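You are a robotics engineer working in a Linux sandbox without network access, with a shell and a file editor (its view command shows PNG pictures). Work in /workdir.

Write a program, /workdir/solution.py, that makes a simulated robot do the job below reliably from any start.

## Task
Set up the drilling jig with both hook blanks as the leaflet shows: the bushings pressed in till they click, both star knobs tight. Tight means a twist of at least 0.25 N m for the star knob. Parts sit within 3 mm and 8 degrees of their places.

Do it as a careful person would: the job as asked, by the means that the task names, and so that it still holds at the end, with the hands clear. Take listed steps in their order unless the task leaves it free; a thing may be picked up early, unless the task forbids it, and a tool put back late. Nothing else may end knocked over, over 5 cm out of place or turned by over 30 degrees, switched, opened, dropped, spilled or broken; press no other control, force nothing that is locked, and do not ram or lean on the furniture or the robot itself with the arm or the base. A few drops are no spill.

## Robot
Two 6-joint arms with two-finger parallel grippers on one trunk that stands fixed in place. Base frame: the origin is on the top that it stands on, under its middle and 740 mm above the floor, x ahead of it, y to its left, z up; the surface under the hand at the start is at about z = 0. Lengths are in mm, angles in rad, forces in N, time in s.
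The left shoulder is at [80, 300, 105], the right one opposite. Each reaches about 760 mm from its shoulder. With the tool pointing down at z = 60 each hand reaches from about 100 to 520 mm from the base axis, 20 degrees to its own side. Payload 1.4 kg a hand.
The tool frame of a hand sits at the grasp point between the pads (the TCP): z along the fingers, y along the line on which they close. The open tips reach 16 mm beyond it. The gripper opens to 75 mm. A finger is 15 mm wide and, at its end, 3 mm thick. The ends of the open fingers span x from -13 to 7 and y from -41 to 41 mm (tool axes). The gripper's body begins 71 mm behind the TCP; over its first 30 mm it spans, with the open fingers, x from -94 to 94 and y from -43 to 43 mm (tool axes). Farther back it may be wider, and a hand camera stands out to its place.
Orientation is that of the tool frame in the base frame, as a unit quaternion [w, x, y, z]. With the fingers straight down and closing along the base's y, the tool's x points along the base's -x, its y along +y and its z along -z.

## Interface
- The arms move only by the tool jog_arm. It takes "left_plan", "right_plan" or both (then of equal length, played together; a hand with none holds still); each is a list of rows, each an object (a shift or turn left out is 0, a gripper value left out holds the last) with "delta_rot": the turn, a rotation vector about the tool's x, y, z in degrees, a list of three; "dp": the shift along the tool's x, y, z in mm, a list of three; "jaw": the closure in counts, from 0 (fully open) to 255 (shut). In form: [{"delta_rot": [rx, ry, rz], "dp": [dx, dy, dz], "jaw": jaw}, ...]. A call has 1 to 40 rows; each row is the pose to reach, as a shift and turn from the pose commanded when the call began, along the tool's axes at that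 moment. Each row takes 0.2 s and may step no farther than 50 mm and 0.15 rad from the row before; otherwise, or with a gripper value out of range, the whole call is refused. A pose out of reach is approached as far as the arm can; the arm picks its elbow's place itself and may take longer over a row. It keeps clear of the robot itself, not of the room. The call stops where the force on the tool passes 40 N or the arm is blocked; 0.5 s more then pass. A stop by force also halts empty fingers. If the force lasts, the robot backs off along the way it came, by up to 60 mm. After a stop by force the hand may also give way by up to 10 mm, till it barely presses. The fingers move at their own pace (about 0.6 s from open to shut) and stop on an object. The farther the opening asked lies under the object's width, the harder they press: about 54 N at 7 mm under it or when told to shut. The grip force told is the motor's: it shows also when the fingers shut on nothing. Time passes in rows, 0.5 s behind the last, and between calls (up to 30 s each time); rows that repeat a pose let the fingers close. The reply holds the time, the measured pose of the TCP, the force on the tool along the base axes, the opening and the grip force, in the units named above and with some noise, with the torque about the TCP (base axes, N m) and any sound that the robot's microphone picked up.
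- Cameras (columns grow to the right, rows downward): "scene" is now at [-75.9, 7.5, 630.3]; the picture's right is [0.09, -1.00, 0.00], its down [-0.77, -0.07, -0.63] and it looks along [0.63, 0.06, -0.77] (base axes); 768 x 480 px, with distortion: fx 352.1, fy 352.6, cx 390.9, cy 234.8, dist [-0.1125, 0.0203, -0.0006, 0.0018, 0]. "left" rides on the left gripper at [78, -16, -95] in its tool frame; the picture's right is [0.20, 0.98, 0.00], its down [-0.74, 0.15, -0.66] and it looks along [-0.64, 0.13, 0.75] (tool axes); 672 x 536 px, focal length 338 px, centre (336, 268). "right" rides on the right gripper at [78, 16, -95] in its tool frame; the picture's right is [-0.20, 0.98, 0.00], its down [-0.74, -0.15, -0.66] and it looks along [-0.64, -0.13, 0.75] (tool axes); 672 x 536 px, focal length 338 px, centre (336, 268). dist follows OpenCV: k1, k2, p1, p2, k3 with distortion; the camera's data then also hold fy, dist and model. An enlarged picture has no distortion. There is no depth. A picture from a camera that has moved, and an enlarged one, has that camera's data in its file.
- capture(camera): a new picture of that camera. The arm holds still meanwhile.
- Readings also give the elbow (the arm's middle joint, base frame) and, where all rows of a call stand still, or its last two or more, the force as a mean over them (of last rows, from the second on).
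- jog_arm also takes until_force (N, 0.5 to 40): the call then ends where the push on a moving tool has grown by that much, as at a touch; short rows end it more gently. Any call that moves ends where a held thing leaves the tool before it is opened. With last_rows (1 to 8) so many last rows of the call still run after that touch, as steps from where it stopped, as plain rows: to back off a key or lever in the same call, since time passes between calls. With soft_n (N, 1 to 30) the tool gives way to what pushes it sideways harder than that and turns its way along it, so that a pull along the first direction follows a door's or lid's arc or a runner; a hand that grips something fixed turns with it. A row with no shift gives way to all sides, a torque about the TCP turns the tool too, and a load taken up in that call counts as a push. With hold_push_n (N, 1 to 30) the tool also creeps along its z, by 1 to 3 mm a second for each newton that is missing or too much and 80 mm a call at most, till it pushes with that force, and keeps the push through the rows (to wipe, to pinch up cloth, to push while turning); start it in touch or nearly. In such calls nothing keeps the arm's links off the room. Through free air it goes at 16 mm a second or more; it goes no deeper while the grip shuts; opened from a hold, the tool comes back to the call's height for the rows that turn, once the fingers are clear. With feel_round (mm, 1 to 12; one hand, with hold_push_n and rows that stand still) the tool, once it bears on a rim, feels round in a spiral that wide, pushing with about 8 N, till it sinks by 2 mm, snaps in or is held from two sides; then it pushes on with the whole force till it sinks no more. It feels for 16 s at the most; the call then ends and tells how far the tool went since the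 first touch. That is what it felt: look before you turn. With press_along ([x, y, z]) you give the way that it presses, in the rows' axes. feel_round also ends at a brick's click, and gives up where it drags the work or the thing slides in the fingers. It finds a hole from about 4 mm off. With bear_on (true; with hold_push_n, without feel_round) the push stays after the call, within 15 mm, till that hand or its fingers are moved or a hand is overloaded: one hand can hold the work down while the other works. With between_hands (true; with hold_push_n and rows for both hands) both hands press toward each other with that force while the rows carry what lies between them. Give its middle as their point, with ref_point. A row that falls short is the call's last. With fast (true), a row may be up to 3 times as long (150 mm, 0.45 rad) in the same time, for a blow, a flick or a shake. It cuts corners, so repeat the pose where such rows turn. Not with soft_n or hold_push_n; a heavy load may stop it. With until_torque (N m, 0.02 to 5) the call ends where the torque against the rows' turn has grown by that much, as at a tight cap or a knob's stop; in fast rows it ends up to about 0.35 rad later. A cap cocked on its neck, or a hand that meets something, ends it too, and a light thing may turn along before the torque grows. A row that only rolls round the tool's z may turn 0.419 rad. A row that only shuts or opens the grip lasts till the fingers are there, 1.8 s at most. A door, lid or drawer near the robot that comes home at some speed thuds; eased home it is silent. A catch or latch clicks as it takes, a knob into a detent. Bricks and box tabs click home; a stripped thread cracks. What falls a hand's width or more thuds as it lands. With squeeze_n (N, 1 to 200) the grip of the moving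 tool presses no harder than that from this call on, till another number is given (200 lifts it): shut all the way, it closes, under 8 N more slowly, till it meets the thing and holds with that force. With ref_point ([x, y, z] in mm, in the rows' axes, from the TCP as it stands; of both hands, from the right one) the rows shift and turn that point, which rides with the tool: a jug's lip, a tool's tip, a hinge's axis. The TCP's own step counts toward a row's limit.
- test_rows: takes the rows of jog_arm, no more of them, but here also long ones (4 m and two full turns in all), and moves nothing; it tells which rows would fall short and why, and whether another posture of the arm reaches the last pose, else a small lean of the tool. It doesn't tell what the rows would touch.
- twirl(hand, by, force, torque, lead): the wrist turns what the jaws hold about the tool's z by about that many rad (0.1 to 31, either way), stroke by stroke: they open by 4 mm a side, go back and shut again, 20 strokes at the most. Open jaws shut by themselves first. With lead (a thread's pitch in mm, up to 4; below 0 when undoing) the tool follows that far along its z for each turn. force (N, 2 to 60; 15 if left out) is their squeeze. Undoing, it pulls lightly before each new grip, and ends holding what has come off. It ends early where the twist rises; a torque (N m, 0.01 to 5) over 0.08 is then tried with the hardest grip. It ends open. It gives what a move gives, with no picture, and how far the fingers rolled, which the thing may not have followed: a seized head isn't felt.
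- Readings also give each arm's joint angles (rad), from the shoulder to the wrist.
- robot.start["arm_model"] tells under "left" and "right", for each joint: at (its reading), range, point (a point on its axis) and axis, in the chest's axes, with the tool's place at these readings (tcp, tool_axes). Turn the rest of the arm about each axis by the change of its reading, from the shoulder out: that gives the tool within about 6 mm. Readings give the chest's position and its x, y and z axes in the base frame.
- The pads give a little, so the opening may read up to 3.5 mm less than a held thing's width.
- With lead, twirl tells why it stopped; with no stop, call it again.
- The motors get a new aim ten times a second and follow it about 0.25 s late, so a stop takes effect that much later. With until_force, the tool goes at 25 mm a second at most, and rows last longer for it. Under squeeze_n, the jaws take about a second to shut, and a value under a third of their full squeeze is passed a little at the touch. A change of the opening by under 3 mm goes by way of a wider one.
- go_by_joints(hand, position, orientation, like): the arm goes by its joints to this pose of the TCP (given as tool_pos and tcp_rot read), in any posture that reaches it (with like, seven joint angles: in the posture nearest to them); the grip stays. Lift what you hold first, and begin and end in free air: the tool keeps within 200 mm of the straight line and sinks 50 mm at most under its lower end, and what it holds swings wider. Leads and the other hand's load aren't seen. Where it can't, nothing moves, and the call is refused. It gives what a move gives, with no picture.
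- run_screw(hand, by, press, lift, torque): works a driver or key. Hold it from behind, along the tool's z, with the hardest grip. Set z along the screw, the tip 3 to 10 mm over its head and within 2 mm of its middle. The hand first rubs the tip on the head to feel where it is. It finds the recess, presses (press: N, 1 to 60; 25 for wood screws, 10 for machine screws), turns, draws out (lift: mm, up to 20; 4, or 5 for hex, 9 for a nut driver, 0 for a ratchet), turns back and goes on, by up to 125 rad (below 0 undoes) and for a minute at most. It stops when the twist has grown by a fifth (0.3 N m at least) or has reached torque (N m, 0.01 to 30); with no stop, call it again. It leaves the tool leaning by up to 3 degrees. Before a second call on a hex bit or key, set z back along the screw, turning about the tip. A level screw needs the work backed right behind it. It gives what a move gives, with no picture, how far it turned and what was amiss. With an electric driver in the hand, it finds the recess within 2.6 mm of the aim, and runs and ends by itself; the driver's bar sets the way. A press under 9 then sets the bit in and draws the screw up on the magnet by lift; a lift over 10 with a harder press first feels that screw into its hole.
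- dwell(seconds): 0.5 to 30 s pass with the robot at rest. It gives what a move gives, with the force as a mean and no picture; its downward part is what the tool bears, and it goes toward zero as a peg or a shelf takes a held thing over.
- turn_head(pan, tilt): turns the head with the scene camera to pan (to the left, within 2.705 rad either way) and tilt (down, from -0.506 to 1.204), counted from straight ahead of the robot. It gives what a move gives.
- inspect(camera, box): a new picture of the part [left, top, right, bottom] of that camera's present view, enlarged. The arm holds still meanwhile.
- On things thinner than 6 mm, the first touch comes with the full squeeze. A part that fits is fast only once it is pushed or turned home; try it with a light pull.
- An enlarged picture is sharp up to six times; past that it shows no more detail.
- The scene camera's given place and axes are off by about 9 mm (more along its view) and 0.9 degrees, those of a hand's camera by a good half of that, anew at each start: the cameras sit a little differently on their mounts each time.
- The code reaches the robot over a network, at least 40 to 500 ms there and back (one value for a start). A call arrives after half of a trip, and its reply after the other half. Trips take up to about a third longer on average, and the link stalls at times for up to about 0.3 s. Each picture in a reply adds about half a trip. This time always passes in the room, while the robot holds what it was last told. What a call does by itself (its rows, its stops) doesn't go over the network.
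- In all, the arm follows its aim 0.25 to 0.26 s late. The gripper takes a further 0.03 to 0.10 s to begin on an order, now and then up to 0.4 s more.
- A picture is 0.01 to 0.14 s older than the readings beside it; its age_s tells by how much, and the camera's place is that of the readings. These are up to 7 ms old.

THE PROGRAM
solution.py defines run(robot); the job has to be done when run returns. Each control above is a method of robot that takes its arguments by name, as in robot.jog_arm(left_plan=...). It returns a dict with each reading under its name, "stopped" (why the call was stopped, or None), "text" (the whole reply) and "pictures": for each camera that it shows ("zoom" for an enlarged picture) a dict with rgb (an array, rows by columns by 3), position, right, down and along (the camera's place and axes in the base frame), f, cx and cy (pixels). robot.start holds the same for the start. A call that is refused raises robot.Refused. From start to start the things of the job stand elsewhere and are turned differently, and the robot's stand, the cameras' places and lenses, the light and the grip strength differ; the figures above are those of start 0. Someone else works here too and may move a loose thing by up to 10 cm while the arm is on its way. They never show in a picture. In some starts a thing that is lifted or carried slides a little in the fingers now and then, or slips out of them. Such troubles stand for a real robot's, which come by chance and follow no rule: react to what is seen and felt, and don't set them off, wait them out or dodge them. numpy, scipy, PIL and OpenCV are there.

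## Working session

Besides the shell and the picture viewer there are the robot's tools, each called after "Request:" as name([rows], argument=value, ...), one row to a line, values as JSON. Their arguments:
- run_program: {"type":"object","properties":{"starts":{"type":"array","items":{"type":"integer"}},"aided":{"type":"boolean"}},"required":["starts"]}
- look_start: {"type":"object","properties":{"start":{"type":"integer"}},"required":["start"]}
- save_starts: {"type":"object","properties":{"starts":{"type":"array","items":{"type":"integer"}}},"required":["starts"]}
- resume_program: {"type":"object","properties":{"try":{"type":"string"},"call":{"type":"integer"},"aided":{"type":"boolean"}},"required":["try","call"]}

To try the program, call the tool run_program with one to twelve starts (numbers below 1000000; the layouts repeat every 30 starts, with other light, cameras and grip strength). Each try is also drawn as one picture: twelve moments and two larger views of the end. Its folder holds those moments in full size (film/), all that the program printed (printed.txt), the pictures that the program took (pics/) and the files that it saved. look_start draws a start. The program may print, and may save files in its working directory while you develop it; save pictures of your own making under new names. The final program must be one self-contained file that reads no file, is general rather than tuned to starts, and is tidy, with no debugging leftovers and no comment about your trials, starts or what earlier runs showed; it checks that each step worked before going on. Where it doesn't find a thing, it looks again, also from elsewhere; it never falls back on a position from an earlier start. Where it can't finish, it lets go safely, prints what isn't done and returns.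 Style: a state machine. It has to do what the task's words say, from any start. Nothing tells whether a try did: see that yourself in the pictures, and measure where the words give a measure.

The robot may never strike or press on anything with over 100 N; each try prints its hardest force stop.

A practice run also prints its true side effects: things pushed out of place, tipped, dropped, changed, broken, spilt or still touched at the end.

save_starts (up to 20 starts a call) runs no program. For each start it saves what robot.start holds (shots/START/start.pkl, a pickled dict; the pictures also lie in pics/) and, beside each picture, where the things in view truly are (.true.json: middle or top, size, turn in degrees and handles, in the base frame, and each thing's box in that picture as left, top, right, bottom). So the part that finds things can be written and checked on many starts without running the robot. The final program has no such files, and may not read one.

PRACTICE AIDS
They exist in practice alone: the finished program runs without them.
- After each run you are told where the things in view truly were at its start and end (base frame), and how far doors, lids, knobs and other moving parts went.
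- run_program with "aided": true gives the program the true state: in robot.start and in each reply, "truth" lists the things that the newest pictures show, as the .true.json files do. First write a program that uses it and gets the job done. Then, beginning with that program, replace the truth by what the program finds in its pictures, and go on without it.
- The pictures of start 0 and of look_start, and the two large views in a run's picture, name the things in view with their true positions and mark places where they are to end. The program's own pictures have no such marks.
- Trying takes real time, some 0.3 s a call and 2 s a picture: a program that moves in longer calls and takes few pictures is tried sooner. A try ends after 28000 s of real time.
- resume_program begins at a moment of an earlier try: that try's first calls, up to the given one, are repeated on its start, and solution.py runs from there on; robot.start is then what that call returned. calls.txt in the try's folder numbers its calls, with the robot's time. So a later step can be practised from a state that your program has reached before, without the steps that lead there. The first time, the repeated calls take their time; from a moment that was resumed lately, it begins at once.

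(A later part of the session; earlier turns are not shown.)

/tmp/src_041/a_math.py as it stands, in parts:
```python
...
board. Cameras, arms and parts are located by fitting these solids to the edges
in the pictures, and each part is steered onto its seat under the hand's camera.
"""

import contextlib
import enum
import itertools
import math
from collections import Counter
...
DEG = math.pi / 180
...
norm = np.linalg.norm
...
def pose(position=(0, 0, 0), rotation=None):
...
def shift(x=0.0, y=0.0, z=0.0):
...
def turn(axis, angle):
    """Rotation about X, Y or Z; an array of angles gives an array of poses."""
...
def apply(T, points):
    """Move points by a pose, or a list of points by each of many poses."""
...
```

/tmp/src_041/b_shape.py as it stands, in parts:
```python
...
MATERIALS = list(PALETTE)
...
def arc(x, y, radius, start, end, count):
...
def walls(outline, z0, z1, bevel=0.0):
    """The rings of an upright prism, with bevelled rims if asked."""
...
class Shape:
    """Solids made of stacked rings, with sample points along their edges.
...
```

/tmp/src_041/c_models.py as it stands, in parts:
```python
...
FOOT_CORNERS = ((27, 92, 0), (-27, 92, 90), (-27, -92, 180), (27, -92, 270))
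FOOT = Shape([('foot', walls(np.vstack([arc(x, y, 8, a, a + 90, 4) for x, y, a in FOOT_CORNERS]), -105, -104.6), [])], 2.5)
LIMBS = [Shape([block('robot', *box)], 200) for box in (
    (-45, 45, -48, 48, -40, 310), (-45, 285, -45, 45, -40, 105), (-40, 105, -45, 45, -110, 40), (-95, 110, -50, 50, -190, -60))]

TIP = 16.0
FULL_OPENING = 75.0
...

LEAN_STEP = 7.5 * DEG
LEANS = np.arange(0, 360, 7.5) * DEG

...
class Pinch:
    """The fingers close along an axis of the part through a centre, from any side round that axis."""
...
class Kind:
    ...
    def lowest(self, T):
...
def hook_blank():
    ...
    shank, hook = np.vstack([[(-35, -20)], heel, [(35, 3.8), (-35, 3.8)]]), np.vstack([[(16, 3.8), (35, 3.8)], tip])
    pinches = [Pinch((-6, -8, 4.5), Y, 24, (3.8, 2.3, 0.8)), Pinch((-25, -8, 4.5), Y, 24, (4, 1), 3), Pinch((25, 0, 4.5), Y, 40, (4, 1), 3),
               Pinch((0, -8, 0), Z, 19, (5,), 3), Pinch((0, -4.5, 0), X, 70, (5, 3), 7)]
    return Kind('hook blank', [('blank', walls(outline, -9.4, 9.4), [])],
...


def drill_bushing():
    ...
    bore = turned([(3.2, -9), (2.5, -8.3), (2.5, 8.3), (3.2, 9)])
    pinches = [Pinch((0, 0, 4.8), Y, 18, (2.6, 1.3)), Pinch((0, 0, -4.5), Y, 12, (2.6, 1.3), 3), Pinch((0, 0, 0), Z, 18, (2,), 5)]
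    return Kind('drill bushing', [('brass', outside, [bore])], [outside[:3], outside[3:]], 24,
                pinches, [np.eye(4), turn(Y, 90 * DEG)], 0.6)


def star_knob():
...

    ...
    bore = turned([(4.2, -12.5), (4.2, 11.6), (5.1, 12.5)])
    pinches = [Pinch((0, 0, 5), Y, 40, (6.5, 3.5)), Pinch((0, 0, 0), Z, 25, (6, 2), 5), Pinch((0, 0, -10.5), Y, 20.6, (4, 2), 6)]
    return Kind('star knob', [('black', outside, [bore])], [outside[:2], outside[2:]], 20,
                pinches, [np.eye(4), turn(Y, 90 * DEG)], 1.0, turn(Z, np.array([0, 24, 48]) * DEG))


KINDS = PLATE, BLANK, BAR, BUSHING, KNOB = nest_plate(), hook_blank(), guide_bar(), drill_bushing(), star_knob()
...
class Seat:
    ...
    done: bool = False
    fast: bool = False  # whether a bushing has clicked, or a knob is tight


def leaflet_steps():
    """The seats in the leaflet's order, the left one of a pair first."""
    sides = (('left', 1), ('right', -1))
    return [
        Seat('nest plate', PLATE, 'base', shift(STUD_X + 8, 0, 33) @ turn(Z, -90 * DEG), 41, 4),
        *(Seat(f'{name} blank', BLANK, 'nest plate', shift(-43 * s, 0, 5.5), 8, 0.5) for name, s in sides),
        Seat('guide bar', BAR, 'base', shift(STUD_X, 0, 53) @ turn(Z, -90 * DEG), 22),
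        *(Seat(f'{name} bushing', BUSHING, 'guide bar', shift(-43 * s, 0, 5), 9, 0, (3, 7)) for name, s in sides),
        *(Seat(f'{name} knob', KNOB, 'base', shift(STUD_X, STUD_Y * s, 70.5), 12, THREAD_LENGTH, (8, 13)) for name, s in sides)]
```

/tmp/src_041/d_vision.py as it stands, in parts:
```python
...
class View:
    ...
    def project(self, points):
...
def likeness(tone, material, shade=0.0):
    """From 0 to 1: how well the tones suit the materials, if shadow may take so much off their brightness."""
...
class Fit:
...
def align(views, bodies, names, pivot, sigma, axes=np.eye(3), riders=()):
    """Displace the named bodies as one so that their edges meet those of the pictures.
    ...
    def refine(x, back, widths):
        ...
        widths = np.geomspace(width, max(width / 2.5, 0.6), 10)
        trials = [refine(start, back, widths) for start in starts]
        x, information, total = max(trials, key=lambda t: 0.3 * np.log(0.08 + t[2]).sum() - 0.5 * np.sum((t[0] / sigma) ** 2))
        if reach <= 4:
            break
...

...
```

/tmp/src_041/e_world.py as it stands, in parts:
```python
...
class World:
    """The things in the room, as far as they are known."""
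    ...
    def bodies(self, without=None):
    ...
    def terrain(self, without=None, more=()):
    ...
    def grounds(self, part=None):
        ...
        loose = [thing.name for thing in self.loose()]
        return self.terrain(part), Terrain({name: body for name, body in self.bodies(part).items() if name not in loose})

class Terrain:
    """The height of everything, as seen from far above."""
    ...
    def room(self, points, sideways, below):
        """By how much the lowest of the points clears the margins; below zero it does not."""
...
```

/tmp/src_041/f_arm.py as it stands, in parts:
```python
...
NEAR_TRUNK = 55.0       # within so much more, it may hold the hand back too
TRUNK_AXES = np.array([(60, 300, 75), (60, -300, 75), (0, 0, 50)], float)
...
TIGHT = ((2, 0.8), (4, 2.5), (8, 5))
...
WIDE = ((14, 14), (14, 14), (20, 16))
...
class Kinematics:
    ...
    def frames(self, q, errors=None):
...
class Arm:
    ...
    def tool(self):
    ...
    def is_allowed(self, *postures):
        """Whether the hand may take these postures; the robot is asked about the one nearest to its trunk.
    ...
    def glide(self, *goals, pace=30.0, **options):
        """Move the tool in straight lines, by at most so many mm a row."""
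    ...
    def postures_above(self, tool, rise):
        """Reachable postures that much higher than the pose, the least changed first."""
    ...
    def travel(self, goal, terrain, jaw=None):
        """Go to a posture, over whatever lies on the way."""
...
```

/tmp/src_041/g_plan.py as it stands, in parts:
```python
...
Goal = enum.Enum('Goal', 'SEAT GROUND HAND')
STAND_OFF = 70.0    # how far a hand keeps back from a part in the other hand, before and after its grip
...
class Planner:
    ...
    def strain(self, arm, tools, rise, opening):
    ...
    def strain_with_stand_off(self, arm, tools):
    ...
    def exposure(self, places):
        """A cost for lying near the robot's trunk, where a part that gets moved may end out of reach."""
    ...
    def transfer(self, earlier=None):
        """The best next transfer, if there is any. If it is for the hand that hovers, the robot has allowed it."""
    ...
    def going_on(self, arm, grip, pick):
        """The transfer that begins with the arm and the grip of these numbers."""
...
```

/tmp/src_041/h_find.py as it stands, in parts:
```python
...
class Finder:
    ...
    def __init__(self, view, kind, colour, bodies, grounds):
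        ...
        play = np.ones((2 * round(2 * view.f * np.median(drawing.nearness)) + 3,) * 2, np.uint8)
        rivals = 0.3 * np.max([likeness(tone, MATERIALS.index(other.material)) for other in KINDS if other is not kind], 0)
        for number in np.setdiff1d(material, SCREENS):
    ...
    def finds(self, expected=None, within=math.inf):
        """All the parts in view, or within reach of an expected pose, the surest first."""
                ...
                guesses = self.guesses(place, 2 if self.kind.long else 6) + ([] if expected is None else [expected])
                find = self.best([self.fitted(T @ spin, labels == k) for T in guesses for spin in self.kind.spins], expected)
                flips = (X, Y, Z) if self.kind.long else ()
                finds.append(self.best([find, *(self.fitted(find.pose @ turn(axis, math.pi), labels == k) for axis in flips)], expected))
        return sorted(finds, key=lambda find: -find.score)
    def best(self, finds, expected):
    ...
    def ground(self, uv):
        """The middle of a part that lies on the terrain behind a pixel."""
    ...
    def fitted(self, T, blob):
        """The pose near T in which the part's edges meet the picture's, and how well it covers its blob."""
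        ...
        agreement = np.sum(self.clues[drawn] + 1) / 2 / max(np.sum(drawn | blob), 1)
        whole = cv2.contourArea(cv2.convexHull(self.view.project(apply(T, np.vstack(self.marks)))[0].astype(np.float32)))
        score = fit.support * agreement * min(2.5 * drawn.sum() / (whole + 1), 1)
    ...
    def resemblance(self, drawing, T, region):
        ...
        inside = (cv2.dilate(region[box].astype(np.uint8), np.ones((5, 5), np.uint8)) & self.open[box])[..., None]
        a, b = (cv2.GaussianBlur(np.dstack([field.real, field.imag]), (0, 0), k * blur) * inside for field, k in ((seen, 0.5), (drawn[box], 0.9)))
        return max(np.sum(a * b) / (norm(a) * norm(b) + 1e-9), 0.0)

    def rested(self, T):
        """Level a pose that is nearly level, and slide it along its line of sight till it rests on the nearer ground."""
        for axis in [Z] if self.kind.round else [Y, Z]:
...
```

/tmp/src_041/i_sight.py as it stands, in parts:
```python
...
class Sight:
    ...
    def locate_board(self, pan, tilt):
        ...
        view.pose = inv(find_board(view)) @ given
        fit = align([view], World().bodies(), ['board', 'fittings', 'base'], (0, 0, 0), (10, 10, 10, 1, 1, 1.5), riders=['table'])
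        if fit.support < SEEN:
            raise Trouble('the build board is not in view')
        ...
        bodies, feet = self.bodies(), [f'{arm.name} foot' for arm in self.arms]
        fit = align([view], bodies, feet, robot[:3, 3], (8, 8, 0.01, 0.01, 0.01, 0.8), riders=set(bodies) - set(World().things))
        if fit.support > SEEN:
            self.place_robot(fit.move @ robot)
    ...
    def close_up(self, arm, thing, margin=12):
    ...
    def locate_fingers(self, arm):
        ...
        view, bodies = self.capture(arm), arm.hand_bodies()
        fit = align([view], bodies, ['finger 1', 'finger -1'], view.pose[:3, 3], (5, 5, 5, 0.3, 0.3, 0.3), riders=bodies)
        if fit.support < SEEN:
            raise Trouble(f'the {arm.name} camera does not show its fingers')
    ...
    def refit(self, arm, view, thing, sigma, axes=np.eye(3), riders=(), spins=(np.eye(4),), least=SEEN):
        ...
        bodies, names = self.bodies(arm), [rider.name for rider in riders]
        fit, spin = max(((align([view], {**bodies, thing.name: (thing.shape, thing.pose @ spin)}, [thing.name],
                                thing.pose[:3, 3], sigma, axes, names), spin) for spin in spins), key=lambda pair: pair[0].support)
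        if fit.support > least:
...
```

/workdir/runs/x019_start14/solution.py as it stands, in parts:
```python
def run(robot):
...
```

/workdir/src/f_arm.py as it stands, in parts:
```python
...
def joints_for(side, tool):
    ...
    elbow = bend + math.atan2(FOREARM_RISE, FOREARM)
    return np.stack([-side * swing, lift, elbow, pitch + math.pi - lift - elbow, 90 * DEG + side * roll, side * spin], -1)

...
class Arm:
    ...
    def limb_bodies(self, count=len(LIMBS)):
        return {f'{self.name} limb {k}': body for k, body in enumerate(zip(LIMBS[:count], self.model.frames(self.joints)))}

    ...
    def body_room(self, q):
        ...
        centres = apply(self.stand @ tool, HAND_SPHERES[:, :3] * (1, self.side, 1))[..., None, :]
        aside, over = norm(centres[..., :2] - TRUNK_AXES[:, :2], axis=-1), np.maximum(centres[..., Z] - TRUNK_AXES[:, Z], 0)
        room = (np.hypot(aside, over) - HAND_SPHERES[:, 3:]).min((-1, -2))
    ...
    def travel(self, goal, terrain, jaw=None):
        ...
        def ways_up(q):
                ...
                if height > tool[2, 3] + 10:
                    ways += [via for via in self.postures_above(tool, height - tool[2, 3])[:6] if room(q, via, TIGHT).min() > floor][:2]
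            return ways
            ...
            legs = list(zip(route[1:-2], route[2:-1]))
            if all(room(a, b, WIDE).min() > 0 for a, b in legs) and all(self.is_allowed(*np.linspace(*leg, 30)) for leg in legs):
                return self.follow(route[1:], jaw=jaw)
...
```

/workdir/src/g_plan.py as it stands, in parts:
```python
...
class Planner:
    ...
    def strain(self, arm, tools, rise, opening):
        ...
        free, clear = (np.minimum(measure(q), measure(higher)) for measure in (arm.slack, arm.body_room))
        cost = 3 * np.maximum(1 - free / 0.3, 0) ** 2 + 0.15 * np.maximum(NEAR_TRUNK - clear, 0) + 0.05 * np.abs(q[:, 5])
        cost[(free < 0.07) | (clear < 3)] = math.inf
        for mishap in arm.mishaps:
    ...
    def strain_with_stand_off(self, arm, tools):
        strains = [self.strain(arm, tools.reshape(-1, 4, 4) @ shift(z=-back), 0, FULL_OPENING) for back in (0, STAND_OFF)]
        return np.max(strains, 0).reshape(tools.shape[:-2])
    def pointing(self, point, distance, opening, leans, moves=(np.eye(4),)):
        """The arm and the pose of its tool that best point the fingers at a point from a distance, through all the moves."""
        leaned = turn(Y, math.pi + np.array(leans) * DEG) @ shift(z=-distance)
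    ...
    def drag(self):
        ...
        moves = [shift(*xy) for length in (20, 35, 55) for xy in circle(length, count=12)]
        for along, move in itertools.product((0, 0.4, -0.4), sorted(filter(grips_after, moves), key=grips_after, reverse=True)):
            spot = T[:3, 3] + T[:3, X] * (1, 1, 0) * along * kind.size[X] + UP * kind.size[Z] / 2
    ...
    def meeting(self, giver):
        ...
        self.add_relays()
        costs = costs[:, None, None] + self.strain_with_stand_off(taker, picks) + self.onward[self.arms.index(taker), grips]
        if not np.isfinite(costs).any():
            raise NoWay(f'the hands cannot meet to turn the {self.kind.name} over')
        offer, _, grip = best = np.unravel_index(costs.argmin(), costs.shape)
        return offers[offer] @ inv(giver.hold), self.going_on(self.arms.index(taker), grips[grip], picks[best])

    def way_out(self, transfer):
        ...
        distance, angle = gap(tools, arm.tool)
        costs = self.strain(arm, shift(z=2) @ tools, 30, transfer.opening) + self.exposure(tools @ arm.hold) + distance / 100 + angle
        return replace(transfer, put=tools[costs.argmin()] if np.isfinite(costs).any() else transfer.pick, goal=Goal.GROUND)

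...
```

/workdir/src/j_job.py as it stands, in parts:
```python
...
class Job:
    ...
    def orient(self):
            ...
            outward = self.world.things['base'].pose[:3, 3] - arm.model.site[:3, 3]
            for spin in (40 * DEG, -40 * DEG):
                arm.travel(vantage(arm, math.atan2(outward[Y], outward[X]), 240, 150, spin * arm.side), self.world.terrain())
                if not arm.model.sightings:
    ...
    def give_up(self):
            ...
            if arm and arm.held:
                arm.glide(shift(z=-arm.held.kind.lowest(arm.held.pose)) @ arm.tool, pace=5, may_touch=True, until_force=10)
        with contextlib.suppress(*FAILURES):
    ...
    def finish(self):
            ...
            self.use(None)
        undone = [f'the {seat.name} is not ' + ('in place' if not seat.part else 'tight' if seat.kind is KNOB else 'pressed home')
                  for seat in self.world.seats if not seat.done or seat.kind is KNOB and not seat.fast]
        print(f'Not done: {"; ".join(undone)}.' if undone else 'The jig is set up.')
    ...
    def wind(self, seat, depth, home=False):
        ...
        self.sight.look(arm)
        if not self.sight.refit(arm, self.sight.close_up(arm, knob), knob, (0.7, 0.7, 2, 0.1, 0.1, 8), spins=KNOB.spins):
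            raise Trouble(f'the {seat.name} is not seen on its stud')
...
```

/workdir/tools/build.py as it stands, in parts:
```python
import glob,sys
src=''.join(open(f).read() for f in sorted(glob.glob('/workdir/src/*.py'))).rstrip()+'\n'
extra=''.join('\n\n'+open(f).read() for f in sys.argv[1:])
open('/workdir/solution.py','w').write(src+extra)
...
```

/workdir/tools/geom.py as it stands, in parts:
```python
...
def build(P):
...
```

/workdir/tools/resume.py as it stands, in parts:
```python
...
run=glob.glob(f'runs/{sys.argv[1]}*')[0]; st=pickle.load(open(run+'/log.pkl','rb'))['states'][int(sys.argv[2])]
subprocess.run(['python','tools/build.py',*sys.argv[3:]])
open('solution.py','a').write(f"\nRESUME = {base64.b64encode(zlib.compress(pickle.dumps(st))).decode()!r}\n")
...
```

```bash
cd /workdir && cat > /tmp/tidy.py <<'E'
exec(open('/workdir/tools/sub.py').read())
sub('src/a_math.py',
('''in the pictures, and each part is steered onto its seat under the hand's camera.
"""''','''in the pictures, and each part is steered onto its seat under the hand's camera.

The job is a state machine (class Job, at the end). For each part it runs
CHOOSE, APPROACH, GRASP, CARRY, INSERT and CHECK; a bushing may then need PRESS,
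and the knobs get RUN_DOWN and TIGHTEN. A step that fails leads to RECOVER, and
one that keeps failing to GIVE_UP.
"""'''))
sub('src/c_models.py',
("LEAN_STEP = 7.5 * DEG\n",""),
("""FOOT = Shape([('foot', walls(np.vstack([arc(x, y, 8, a, a + 90, 4) for x, y, a in FOOT_CORNERS]), -105, -104.6), [])], 2.5)""",
"""FOOT_OUTLINE = np.vstack([arc(x, y, 8, start, start + 90, 4) for x, y, start in FOOT_CORNERS])
FOOT = Shape([('foot', walls(FOOT_OUTLINE, -105, -104.6), [])], 2.5)"""),
("""    (-45, 45, -48, 48, -40, 310), (-45, 285, -45, 45, -40, 105), (-40, 105, -45, 45, -110, 40), (-95, 110, -50, 50, -190, -60))]""",
"""    (-45, 45, -48, 48, -40, 310), (-45, 285, -45, 45, -40, 105),
    (-40, 105, -45, 45, -110, 40), (-95, 110, -50, 50, -190, -60))]"""),
("""Pinch((-25, -8, 4.5), Y, 24, (4, 1), 3), Pinch((25, 0, 4.5), Y, 40, (4, 1), 3),
""","""Pinch((-25, -8, 4.5), Y, 24, (4, 1), 3),
               Pinch((25, 0, 4.5), Y, 40, (4, 1), 3), """),
("""(4, 1), 3),                Pinch((0, -8, 0), Z, 19, (5,), 3), Pinch((0, -4.5, 0), X, 70, (5, 3), 7)]""",
"""(4, 1), 3), Pinch((0, -8, 0), Z, 19, (5,), 3),
               Pinch((0, -4.5, 0), X, 70, (5, 3), 7)]"""),
("""(2.6, 1.3), 3), Pinch((0, 0, 0), Z, 18, (2,), 5)]""","""(2.6, 1.3), 3),
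               Pinch((0, 0, 0), Z, 18, (2,), 5)]"""),
("""(6, 2), 5), Pinch((0, 0, -10.5), Y, 20.6, (4, 2), 6)]""","""(6, 2), 5),
               Pinch((0, 0, -10.5), Y, 20.6, (4, 2), 6)]"""),
("""THREAD_LENGTH, (8, 13)) for name, s in sides)]""","""THREAD_LENGTH, (8, 13))
          for name, s in sides)]"""))
sub('src/d_vision.py',
("""        x, information, total = max(trials, key=lambda t: 0.3 * np.log(0.08 + t[2]).sum() - 0.5 * np.sum((t[0] / sigma) ** 2))
""","""        merits = [0.3 * np.log(0.08 + total).sum() - 0.5 * np.sum((x / sigma) ** 2) for x, _, total in trials]
        x, information, total = trials[np.argmax(merits)]
"""),
("""        trials = [refine(start, back, widths) for start in starts]
""","""        results = [refine(start, back, widths) for start in starts]
"""),
("for x, _, total in trials]","for x, _, total in results]"),("= trials[np","= results[np"))
sub('src/e_world.py',
("""        return self.terrain(part), Terrain({name: body for name, body in self.bodies(part).items() if name not in loose})""",
"""        fixed = {name: body for name, body in self.bodies(part).items() if name not in loose}
        return self.terrain(part), Terrain(fixed)"""))
sub('src/f_arm.py',
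("""    return np.stack([-side * swing, lift, elbow, pitch + math.pi - lift - elbow, 90 * DEG + side * roll, side * spin], -1)""",
"""    knuckle = pitch + math.pi - lift - elbow
    return np.stack([-side * swing, lift, elbow, knuckle, 90 * DEG + side * roll, side * spin], -1)"""),
("""        return {f'{self.name} limb {k}': body for k, body in enumerate(zip(LIMBS[:count], self.model.frames(self.joints)))}""",
"""        bodies = zip(LIMBS[:count], self.model.frames(self.joints))
        return {f'{self.name} limb {k}': body for k, body in enumerate(bodies)}"""),
("""        aside, over = norm(centres[..., :2] - TRUNK_AXES[:, :2], axis=-1), np.maximum(centres[..., Z] - TRUNK_AXES[:, Z], 0)""",
"""        aside = norm(centres[..., :2] - TRUNK_AXES[:, :2], axis=-1)
        over = np.maximum(centres[..., Z] - TRUNK_AXES[:, Z], 0)"""),
("""                    ways += [via for via in self.postures_above(tool, height - tool[2, 3])[:6] if room(q, via, TIGHT).min() > floor][:2]""",
"""                    vias = self.postures_above(tool, height - tool[2, 3])[:6]
                    ways += [via for via in vias if room(q, via, TIGHT).min() > floor][:2]"""),
("""            if all(room(a, b, WIDE).min() > 0 for a, b in legs) and all(self.is_allowed(*np.linspace(*leg, 30)) for leg in legs):""",
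"""            clear = all(room(a, b, WIDE).min() > 0 for a, b in legs)
            if clear and all(self.is_allowed(*np.linspace(a, b, 30)) for a, b in legs):"""))
sub('src/g_plan.py',
("""        cost = 3 * np.maximum(1 - free / 0.3, 0) ** 2 + 0.15 * np.maximum(NEAR_TRUNK - clear, 0) + 0.05 * np.abs(q[:, 5])""",
"""        cost = 3 * np.maximum(1 - free / 0.3, 0) ** 2 + 0.15 * np.maximum(NEAR_TRUNK - clear, 0)
        cost += 0.05 * np.abs(q[:, 5])"""),
("""        strains = [self.strain(arm, tools.reshape(-1, 4, 4) @ shift(z=-back), 0, FULL_OPENING) for back in (0, STAND_OFF)]""",
"""        listed = tools.reshape(-1, 4, 4)
        strains = [self.strain(arm, listed @ shift(z=-back), 0, FULL_OPENING) for back in (0, STAND_OFF)]"""),
('''"""The arm and the pose of its tool that best point the fingers at a point from a distance, through all the moves."""''',
 '''"""The arm and the tool's pose that best aim the fingers at a point from a distance, through all the moves."""'''),
("""        for along, move in itertools.product((0, 0.4, -0.4), sorted(filter(grips_after, moves), key=grips_after, reverse=True)):""",
"""        moves = sorted(filter(grips_after, moves), key=grips_after, reverse=True)
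        for along, move in itertools.product((0, 0.4, -0.4), moves):"""),
("""        costs = costs[:, None, None] + self.strain_with_stand_off(taker, picks) + self.onward[self.arms.index(taker), grips]
""","""        number = self.arms.index(taker)
        costs = costs[:, None, None] + self.strain_with_stand_off(taker, picks) + self.onward[number, grips]
"""),
("self.going_on(self.arms.index(taker), grips[grip], picks[best])","self.going_on(number, grips[grip], picks[best])"),
("""        costs = self.strain(arm, shift(z=2) @ tools, 30, transfer.opening) + self.exposure(tools @ arm.hold) + distance / 100 + angle
        return replace(transfer, put=tools[costs.argmin()] if np.isfinite(costs).any() else transfer.pick, goal=Goal.GROUND)""",
"""        strains = self.strain(arm, shift(z=2) @ tools, 30, transfer.opening)
        costs = strains + self.exposure(tools @ arm.hold) + distance / 100 + angle
        put = tools[costs.argmin()] if np.isfinite(costs).any() else transfer.pick
        return replace(transfer, put=put, goal=Goal.GROUND)"""))
sub('src/h_find.py',
("""        rivals = 0.3 * np.max([likeness(tone, MATERIALS.index(other.material)) for other in KINDS if other is not kind], 0)""",
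"""        others = [MATERIALS.index(other.material) for other in KINDS if other is not kind]
        rivals = 0.3 * np.max([likeness(tone, number) for number in others], 0)"""),
("""                find = self.best([self.fitted(T @ spin, labels == k) for T in guesses for spin in self.kind.spins], expected)
                flips = (X, Y, Z) if self.kind.long else ()
                finds.append(self.best([find, *(self.fitted(find.pose @ turn(axis, math.pi), labels == k) for axis in flips)], expected))""",
"""                blob = labels == k
                find = self.best([self.fitted(T @ spin, blob) for T in guesses for spin in self.kind.spins], expected)
                flips = [turn(axis, math.pi) for axis in (X, Y, Z) if self.kind.long]
                finds.append(self.best([find, *(self.fitted(find.pose @ flip, blob) for flip in flips)], expected))"""),
("""        whole = cv2.contourArea(cv2.convexHull(self.view.project(apply(T, np.vstack(self.marks)))[0].astype(np.float32)))""",
"""        corners = self.view.project(apply(T, np.vstack(self.marks)))[0]
        whole = cv2.contourArea(cv2.convexHull(corners.astype(np.float32)))"""),
("""k * blur) * inside for field, k in ((seen, 0.5), (drawn[box], 0.9)))""","""k * blur) * inside
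                for field, k in ((seen, 0.5), (drawn[box], 0.9)))"""),
('''"""Level a pose that is nearly level, and slide it along its line of sight till it rests on the nearer ground."""''',
 '''"""Level a pose that is nearly level, and slide it along its line of sight onto the nearer ground."""'''))
sub('src/i_sight.py',
("""(0, 0, 0), (10, 10, 10, 1, 1, 1.5), riders=['table'])""","""(0, 0, 0), (10, 10, 10, 1, 1, 1.5),
                    riders=['table'])"""),
("""(8, 8, 0.01, 0.01, 0.01, 0.8), riders=set(bodies) - set(World().things))""","""(8, 8, 0.01, 0.01, 0.01, 0.8),
                    riders=set(bodies) - set(World().things))"""),
("""(5, 5, 5, 0.3, 0.3, 0.3), riders=bodies)""","""(5, 5, 5, 0.3, 0.3, 0.3),
                    riders=bodies)"""),
("""        fit, spin = max(((align([view], {**bodies, thing.name: (thing.shape, thing.pose @ spin)}, [thing.name],
                                thing.pose[:3, 3], sigma, axes, names), spin) for spin in spins), key=lambda pair: pair[0].support)""",
"""        fits = [align([view], {**bodies, thing.name: (thing.shape, thing.pose @ spin)}, [thing.name],
                      thing.pose[:3, 3], sigma, axes, names) for spin in spins]
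        fit, spin = max(zip(fits, spins), key=lambda pair: pair[0].support)"""))
sub('src/j_job.py',
("""            for spin in (40 * DEG, -40 * DEG):
                arm.travel(vantage(arm, math.atan2(outward[Y], outward[X]), 240, 150, spin * arm.side), self.world.terrain())""",
"""            bearing = math.atan2(outward[Y], outward[X])
            for spin in (40 * DEG, -40 * DEG):
                arm.travel(vantage(arm, bearing, 240, 150, spin * arm.side), self.world.terrain())"""),
("""                arm.glide(shift(z=-arm.held.kind.lowest(arm.held.pose)) @ arm.tool, pace=5, may_touch=True, until_force=10)""",
"""                drop = arm.held.kind.lowest(arm.held.pose)
                arm.glide(shift(z=-drop) @ arm.tool, pace=5, may_touch=True, until_force=10)"""),
("""        undone = [f'the {seat.name} is not ' + ('in place' if not seat.part else 'tight' if seat.kind is KNOB else 'pressed home')
""","""        fastened = {KNOB: 'tight', BUSHING: 'pressed home'}
        undone = [f'the {seat.name} is not {fastened.get(seat.part and seat.kind, "in place")}'
"""),
("""        if not self.sight.refit(arm, self.sight.close_up(arm, knob), knob, (0.7, 0.7, 2, 0.1, 0.1, 8), spins=KNOB.spins):""",
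"""        view = self.sight.close_up(arm, knob)
        if not self.sight.refit(arm, view, knob, (0.7, 0.7, 2, 0.1, 0.1, 8), spins=KNOB.spins):"""))
sub('tools/build.py',("src=''.join(open(f).read() for f in sorted(glob.glob('/workdir/src/*.py'))).rstrip()+'\\n'","src='\\n\\n\\n'.join(open(f).read().strip('\\n') for f in sorted(glob.glob('/workdir/src/*.py')))+'\\n'"))
E
python /tmp/tidy.py && awk 'length>120{print FILENAME":"FNR": "$0}' src/*.py; python tools/build.py; diff -r /tmp/src_041 src | grep -c '^[<>]'; grep -n -A4 "pinches = \[Pinch((-6" src/c_models.py; cat tools/fake.py | head -60
```

```text
2353 lines
115
206:    pinches = [Pinch((-6, -8, 4.5), Y, 24, (3.8, 2.3, 0.8)), Pinch((-25, -8, 4.5), Y, 24, (4, 1), 3),
207-               Pinch((25, 0, 4.5), Y, 40, (4, 1), 3), Pinch((0, -8, 0), Z, 19, (5,), 3),
208-               Pinch((0, -4.5, 0), X, 70, (5, 3), 7)]
209-    return Kind('hook blank', [('blank', walls(outline, -9.4, 9.4), [])],
210-                [walls(shank, -9.4, 9.4), walls(hook, -9.4, 9.4)], 1, pinches, [np.eye(4), turn(X, 90 * DEG)], 1.0)
# offline logic test: python tools/fake.py LAYOUT [slip]   (no physics, ideal arms)
import glob,sys,json,os
exec(''.join(open(f).read() for f in sorted(glob.glob('/workdir/src/*.py'))+['/workdir/dev/log.py']))
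NAMED={'red nest plate':PLATE,'guide bar':BAR,'hook blank':BLANK,'drill bushing':BUSHING,'star knob':KNOB}
class Fake:
    class Refused(Exception): pass
    def __init__(s,n,events=()):
        tr=json.load(open(f'/workdir/shots/{n}/pics/000_scene.true.json'))['things']; s.w=World(); s.events=dict(events); s.n=0; s.t=0
        b=np.array([o for o in tr if 'board' in o['name']][0]['centre'])*[1,1,0]; s.B=shift(*-b); s.rng=np.random.default_rng(n)
        seen=list(tr)
        for cam in('left','right'):
            for o in json.load(open(f'/workdir/shots/{n}/pics/000_{cam}.true.json'))['things']:
                if all(o['centre']!=p['centre'] for p in seen): seen.append(o)
        for r in glob.glob(f'/workdir/runs/01[02]_start{n}/log.pkl'): seen=pickle.load(open(r,'rb'))['truth']
        s.w.add('post',POST,s.B)
        for side in BOTH: s.w.add(f'p{side}',PEDESTAL,s.B@shift(60,300*side,105)); s.w.add(f'f{side}',FOOT,s.B@shift(60,300*side,105))
        for o in seen:
            if 'leaflet' in o['name']: s.w.add('leaflet',LEAFLET,pose((o['centre']-b)*[1,1,0])@turn(Z,(o['yaw']+90)*DEG)@shift(-95))
        ter=s.w.terrain()
        for o in seen:
            if o['name'] in NAMED:
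                k=NAMED[o['name']]; T=pose(o['centre']-b)@turn(Z,o['yaw']*DEG)@turn(X,o['tilt']*DEG if k.round or o['tilt']>45 else 0)
                s.w.add_part(k,shift(z=-ter.room(apply(T,k.shape.points),-2,0))@T)
        s.tool={h:s.B@shift(399,300*side,130)@turn(Y,180*DEG) for h,side in(('left',1),('right',-1))}; s.width={'left':75.,'right':75.}; s.held={}; s.tq=0
        s.mount={h:Arm(None,h,side).mount for h,side in(('left',1),('right',-1))}; s.head=(0,.86); s.start=s.reply()
    def reply(s,**kw):
        r={'time':s.t,'stopped':None,'text':''}
        for h,T in s.tool.items():
            T=inv(s.B)@T; r.update({h+'_tool_pos':T[:3,3].tolist(),h+'_tcp_rot':np.roll(Rotation.from_matrix(T[:3,:3]).as_quat(),1).tolist(),h+'_gripper_width':round(s.width[h],1),h+'_wrist_force':[0,0,0],h+'_torque':[0,0,round(s.tq,2)],h+'_grasp_force':0})
        return {**r,**kw}
    def test_rows(s,**kw): return {'text':'every row is in reach','stopped':None}
    def turn_head(s,pan,tilt): s.head=(pan,tilt); return s.reply()
    def capture(s,camera): return {'pictures':{camera:s.shot(camera,None)},'text':'','stopped':None}
    def inspect(s,camera,box): return {'pictures':{'zoom':s.shot(camera,box)},'text':'','stopped':None}
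    def shot(s,cam,box):
        W,H,f=(768,480,352) if cam=='scene' else (672,536,338); cx,cy=W/2,H/2; bodies=s.w.bodies()
        if cam=='scene': T=s.B@shift(-76,7,630)@turn(Z,s.head[0])@turn(Y,s.head[1])@pose((0,0,0),np.array([[0,0,1],[-1,0,0],[0,-1,0.]]))
        else:
            T=s.tool[cam]@s.mount[cam]; side=1 if cam=='left' else -1
            bodies.update({f'f{k}':(FINGERS[k,k==side],s.tool[cam]@shift(y=k*s.width[cam]/2)) for k in BOTH})
        if box: z=W/(box[2]-box[0]); f*=z; cx=(cx-box[0])*z; cy=(cy-box[1])*z
        p=dict(rgb=np.zeros((H,W,3)),f=f,cx=cx,cy=cy); v=View(p,T); d=Drawing(v,bodies)
        n=d.planes@T[:3,:3].T; n/=-norm(n,axis=1)[:,None]-1e-12; tone=COLOURS[d.materials,:3].copy(); tone[:,0]+=0.35*(n@np.array([-.3,.3,.9])-.8)
        rgb=np.exp(tone@inv(TONE).T)[d.face]-8; Tb=inv(s.B)@T
        return {**p,'rgb':np.clip(cv2.GaussianBlur(rgb,(0,0),.7)+s.rng.normal(size=rgb.shape)*2,0,255).astype(np.uint8),'position':Tb[:3,3],'right':Tb[:3,0],'down':Tb[:3,1],'along':Tb[:3,2]}
    def seat_of(s,part):
        for seat in s.w.seats:
            if seat.kind is part.kind and (seat.host=='base' or any(o.name==seat.host and o.part for o in s.w.seats)):
                G=s.w.seat_pose(seat)
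                if norm((G-part.pose)[:2,3])<1.6 and part.pose[2,3]<G[2,3]+seat.entry+8 and part.pose[2,2]>.98: return seat,G
        return None,None
    def jog_arm(s,left_plan=None,right_plan=None,hold_push_n=None,until_torque=None,fast=False,**kw):
        h='left' if left_plan else 'right'; rows=left_plan or right_plan; T0=s.tool[h]; out={}; s.n+=1; s.t+=.2*len(rows)+.5; side=1 if h=='left' else -1
        Ts=[T0@pose(r['dp'],rot_matrix(np.array(r['delta_rot'])*DEG)) for r in rows]; assert 0<len(rows)<=40
        d,a=gap(np.array([T0,*Ts[:-1]]),np.array(Ts))
        if d.max()>50*(3 if fast else 1) or a.max()>.15*(3 if fast else 1): raise s.Refused(f'row too long {d.max()} {a.max()}')
        ev=s.events.get(s.n)
        if 'jaw' in rows[0]:
            want=75*(1-rows[0]['jaw']/255)
            if h in s.held and want>s.width[h]+2:
```

```bash
cd /workdir && python - <<'E'
exec(open('/workdir/tools/sub.py').read())
sub('src/j_job.py',("""        fastened = {KNOB: 'tight', BUSHING: 'pressed home'}
        undone = [f'the {seat.name} is not {fastened.get(seat.part and seat.kind, "in place")}'
                  for seat in self.world.seats if not seat.done or seat.kind is KNOB and not seat.fast]
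""","""        undone = [f'the {seat.name} is not {seat.lack}' for seat in self.world.seats if seat.lack]
"""))
sub('src/c_models.py',("""    fast: bool = False  # whether a bushing has clicked, or a knob is tight
""","""    fast: bool = False  # whether a bushing has clicked, or a knob is tight

    @property
    def lack(self):
        \"\"\"What the part of this seat has yet to be, if anything.\"\"\"
        if not self.part:
            return 'in place'
        if self.kind is KNOB:
            return None if self.done and self.fast else 'tight'
        return None if self.done else 'pressed home'
"""))
E
mkdir -p /tmp/fk && cd /tmp/fk && (OMP_NUM_THREADS=1 timeout 550 python /workdir/tools/fake.py 3 2>&1 | tail -5 | cut -c1-300) & cd /tmp && mkdir -p fk2 && cd fk2 && OMP_NUM_THREADS=1 timeout 550 python /workdir/tools/fake.py 16 slip 2>&1 | tail -5 | cut -c1-300; wait
```

```text
Traceback (most recent call last):
  File "/workdir/tools/fake.py", line 103, in <module>
    r=Fake(int(sys.argv[1]),{'slip':float(sys.argv[2])} if len(sys.argv)>2 else {}); run(r)
                                    ~~~~~^^^^^^^^^^^^^
ValueError: could not convert string to float: 'slip'
The jig is set up.
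sim 651s real 68s pictures 110 []
```

```bash
cd /workdir && python tools/build.py dev/log.py
```

```text
2360 lines
```

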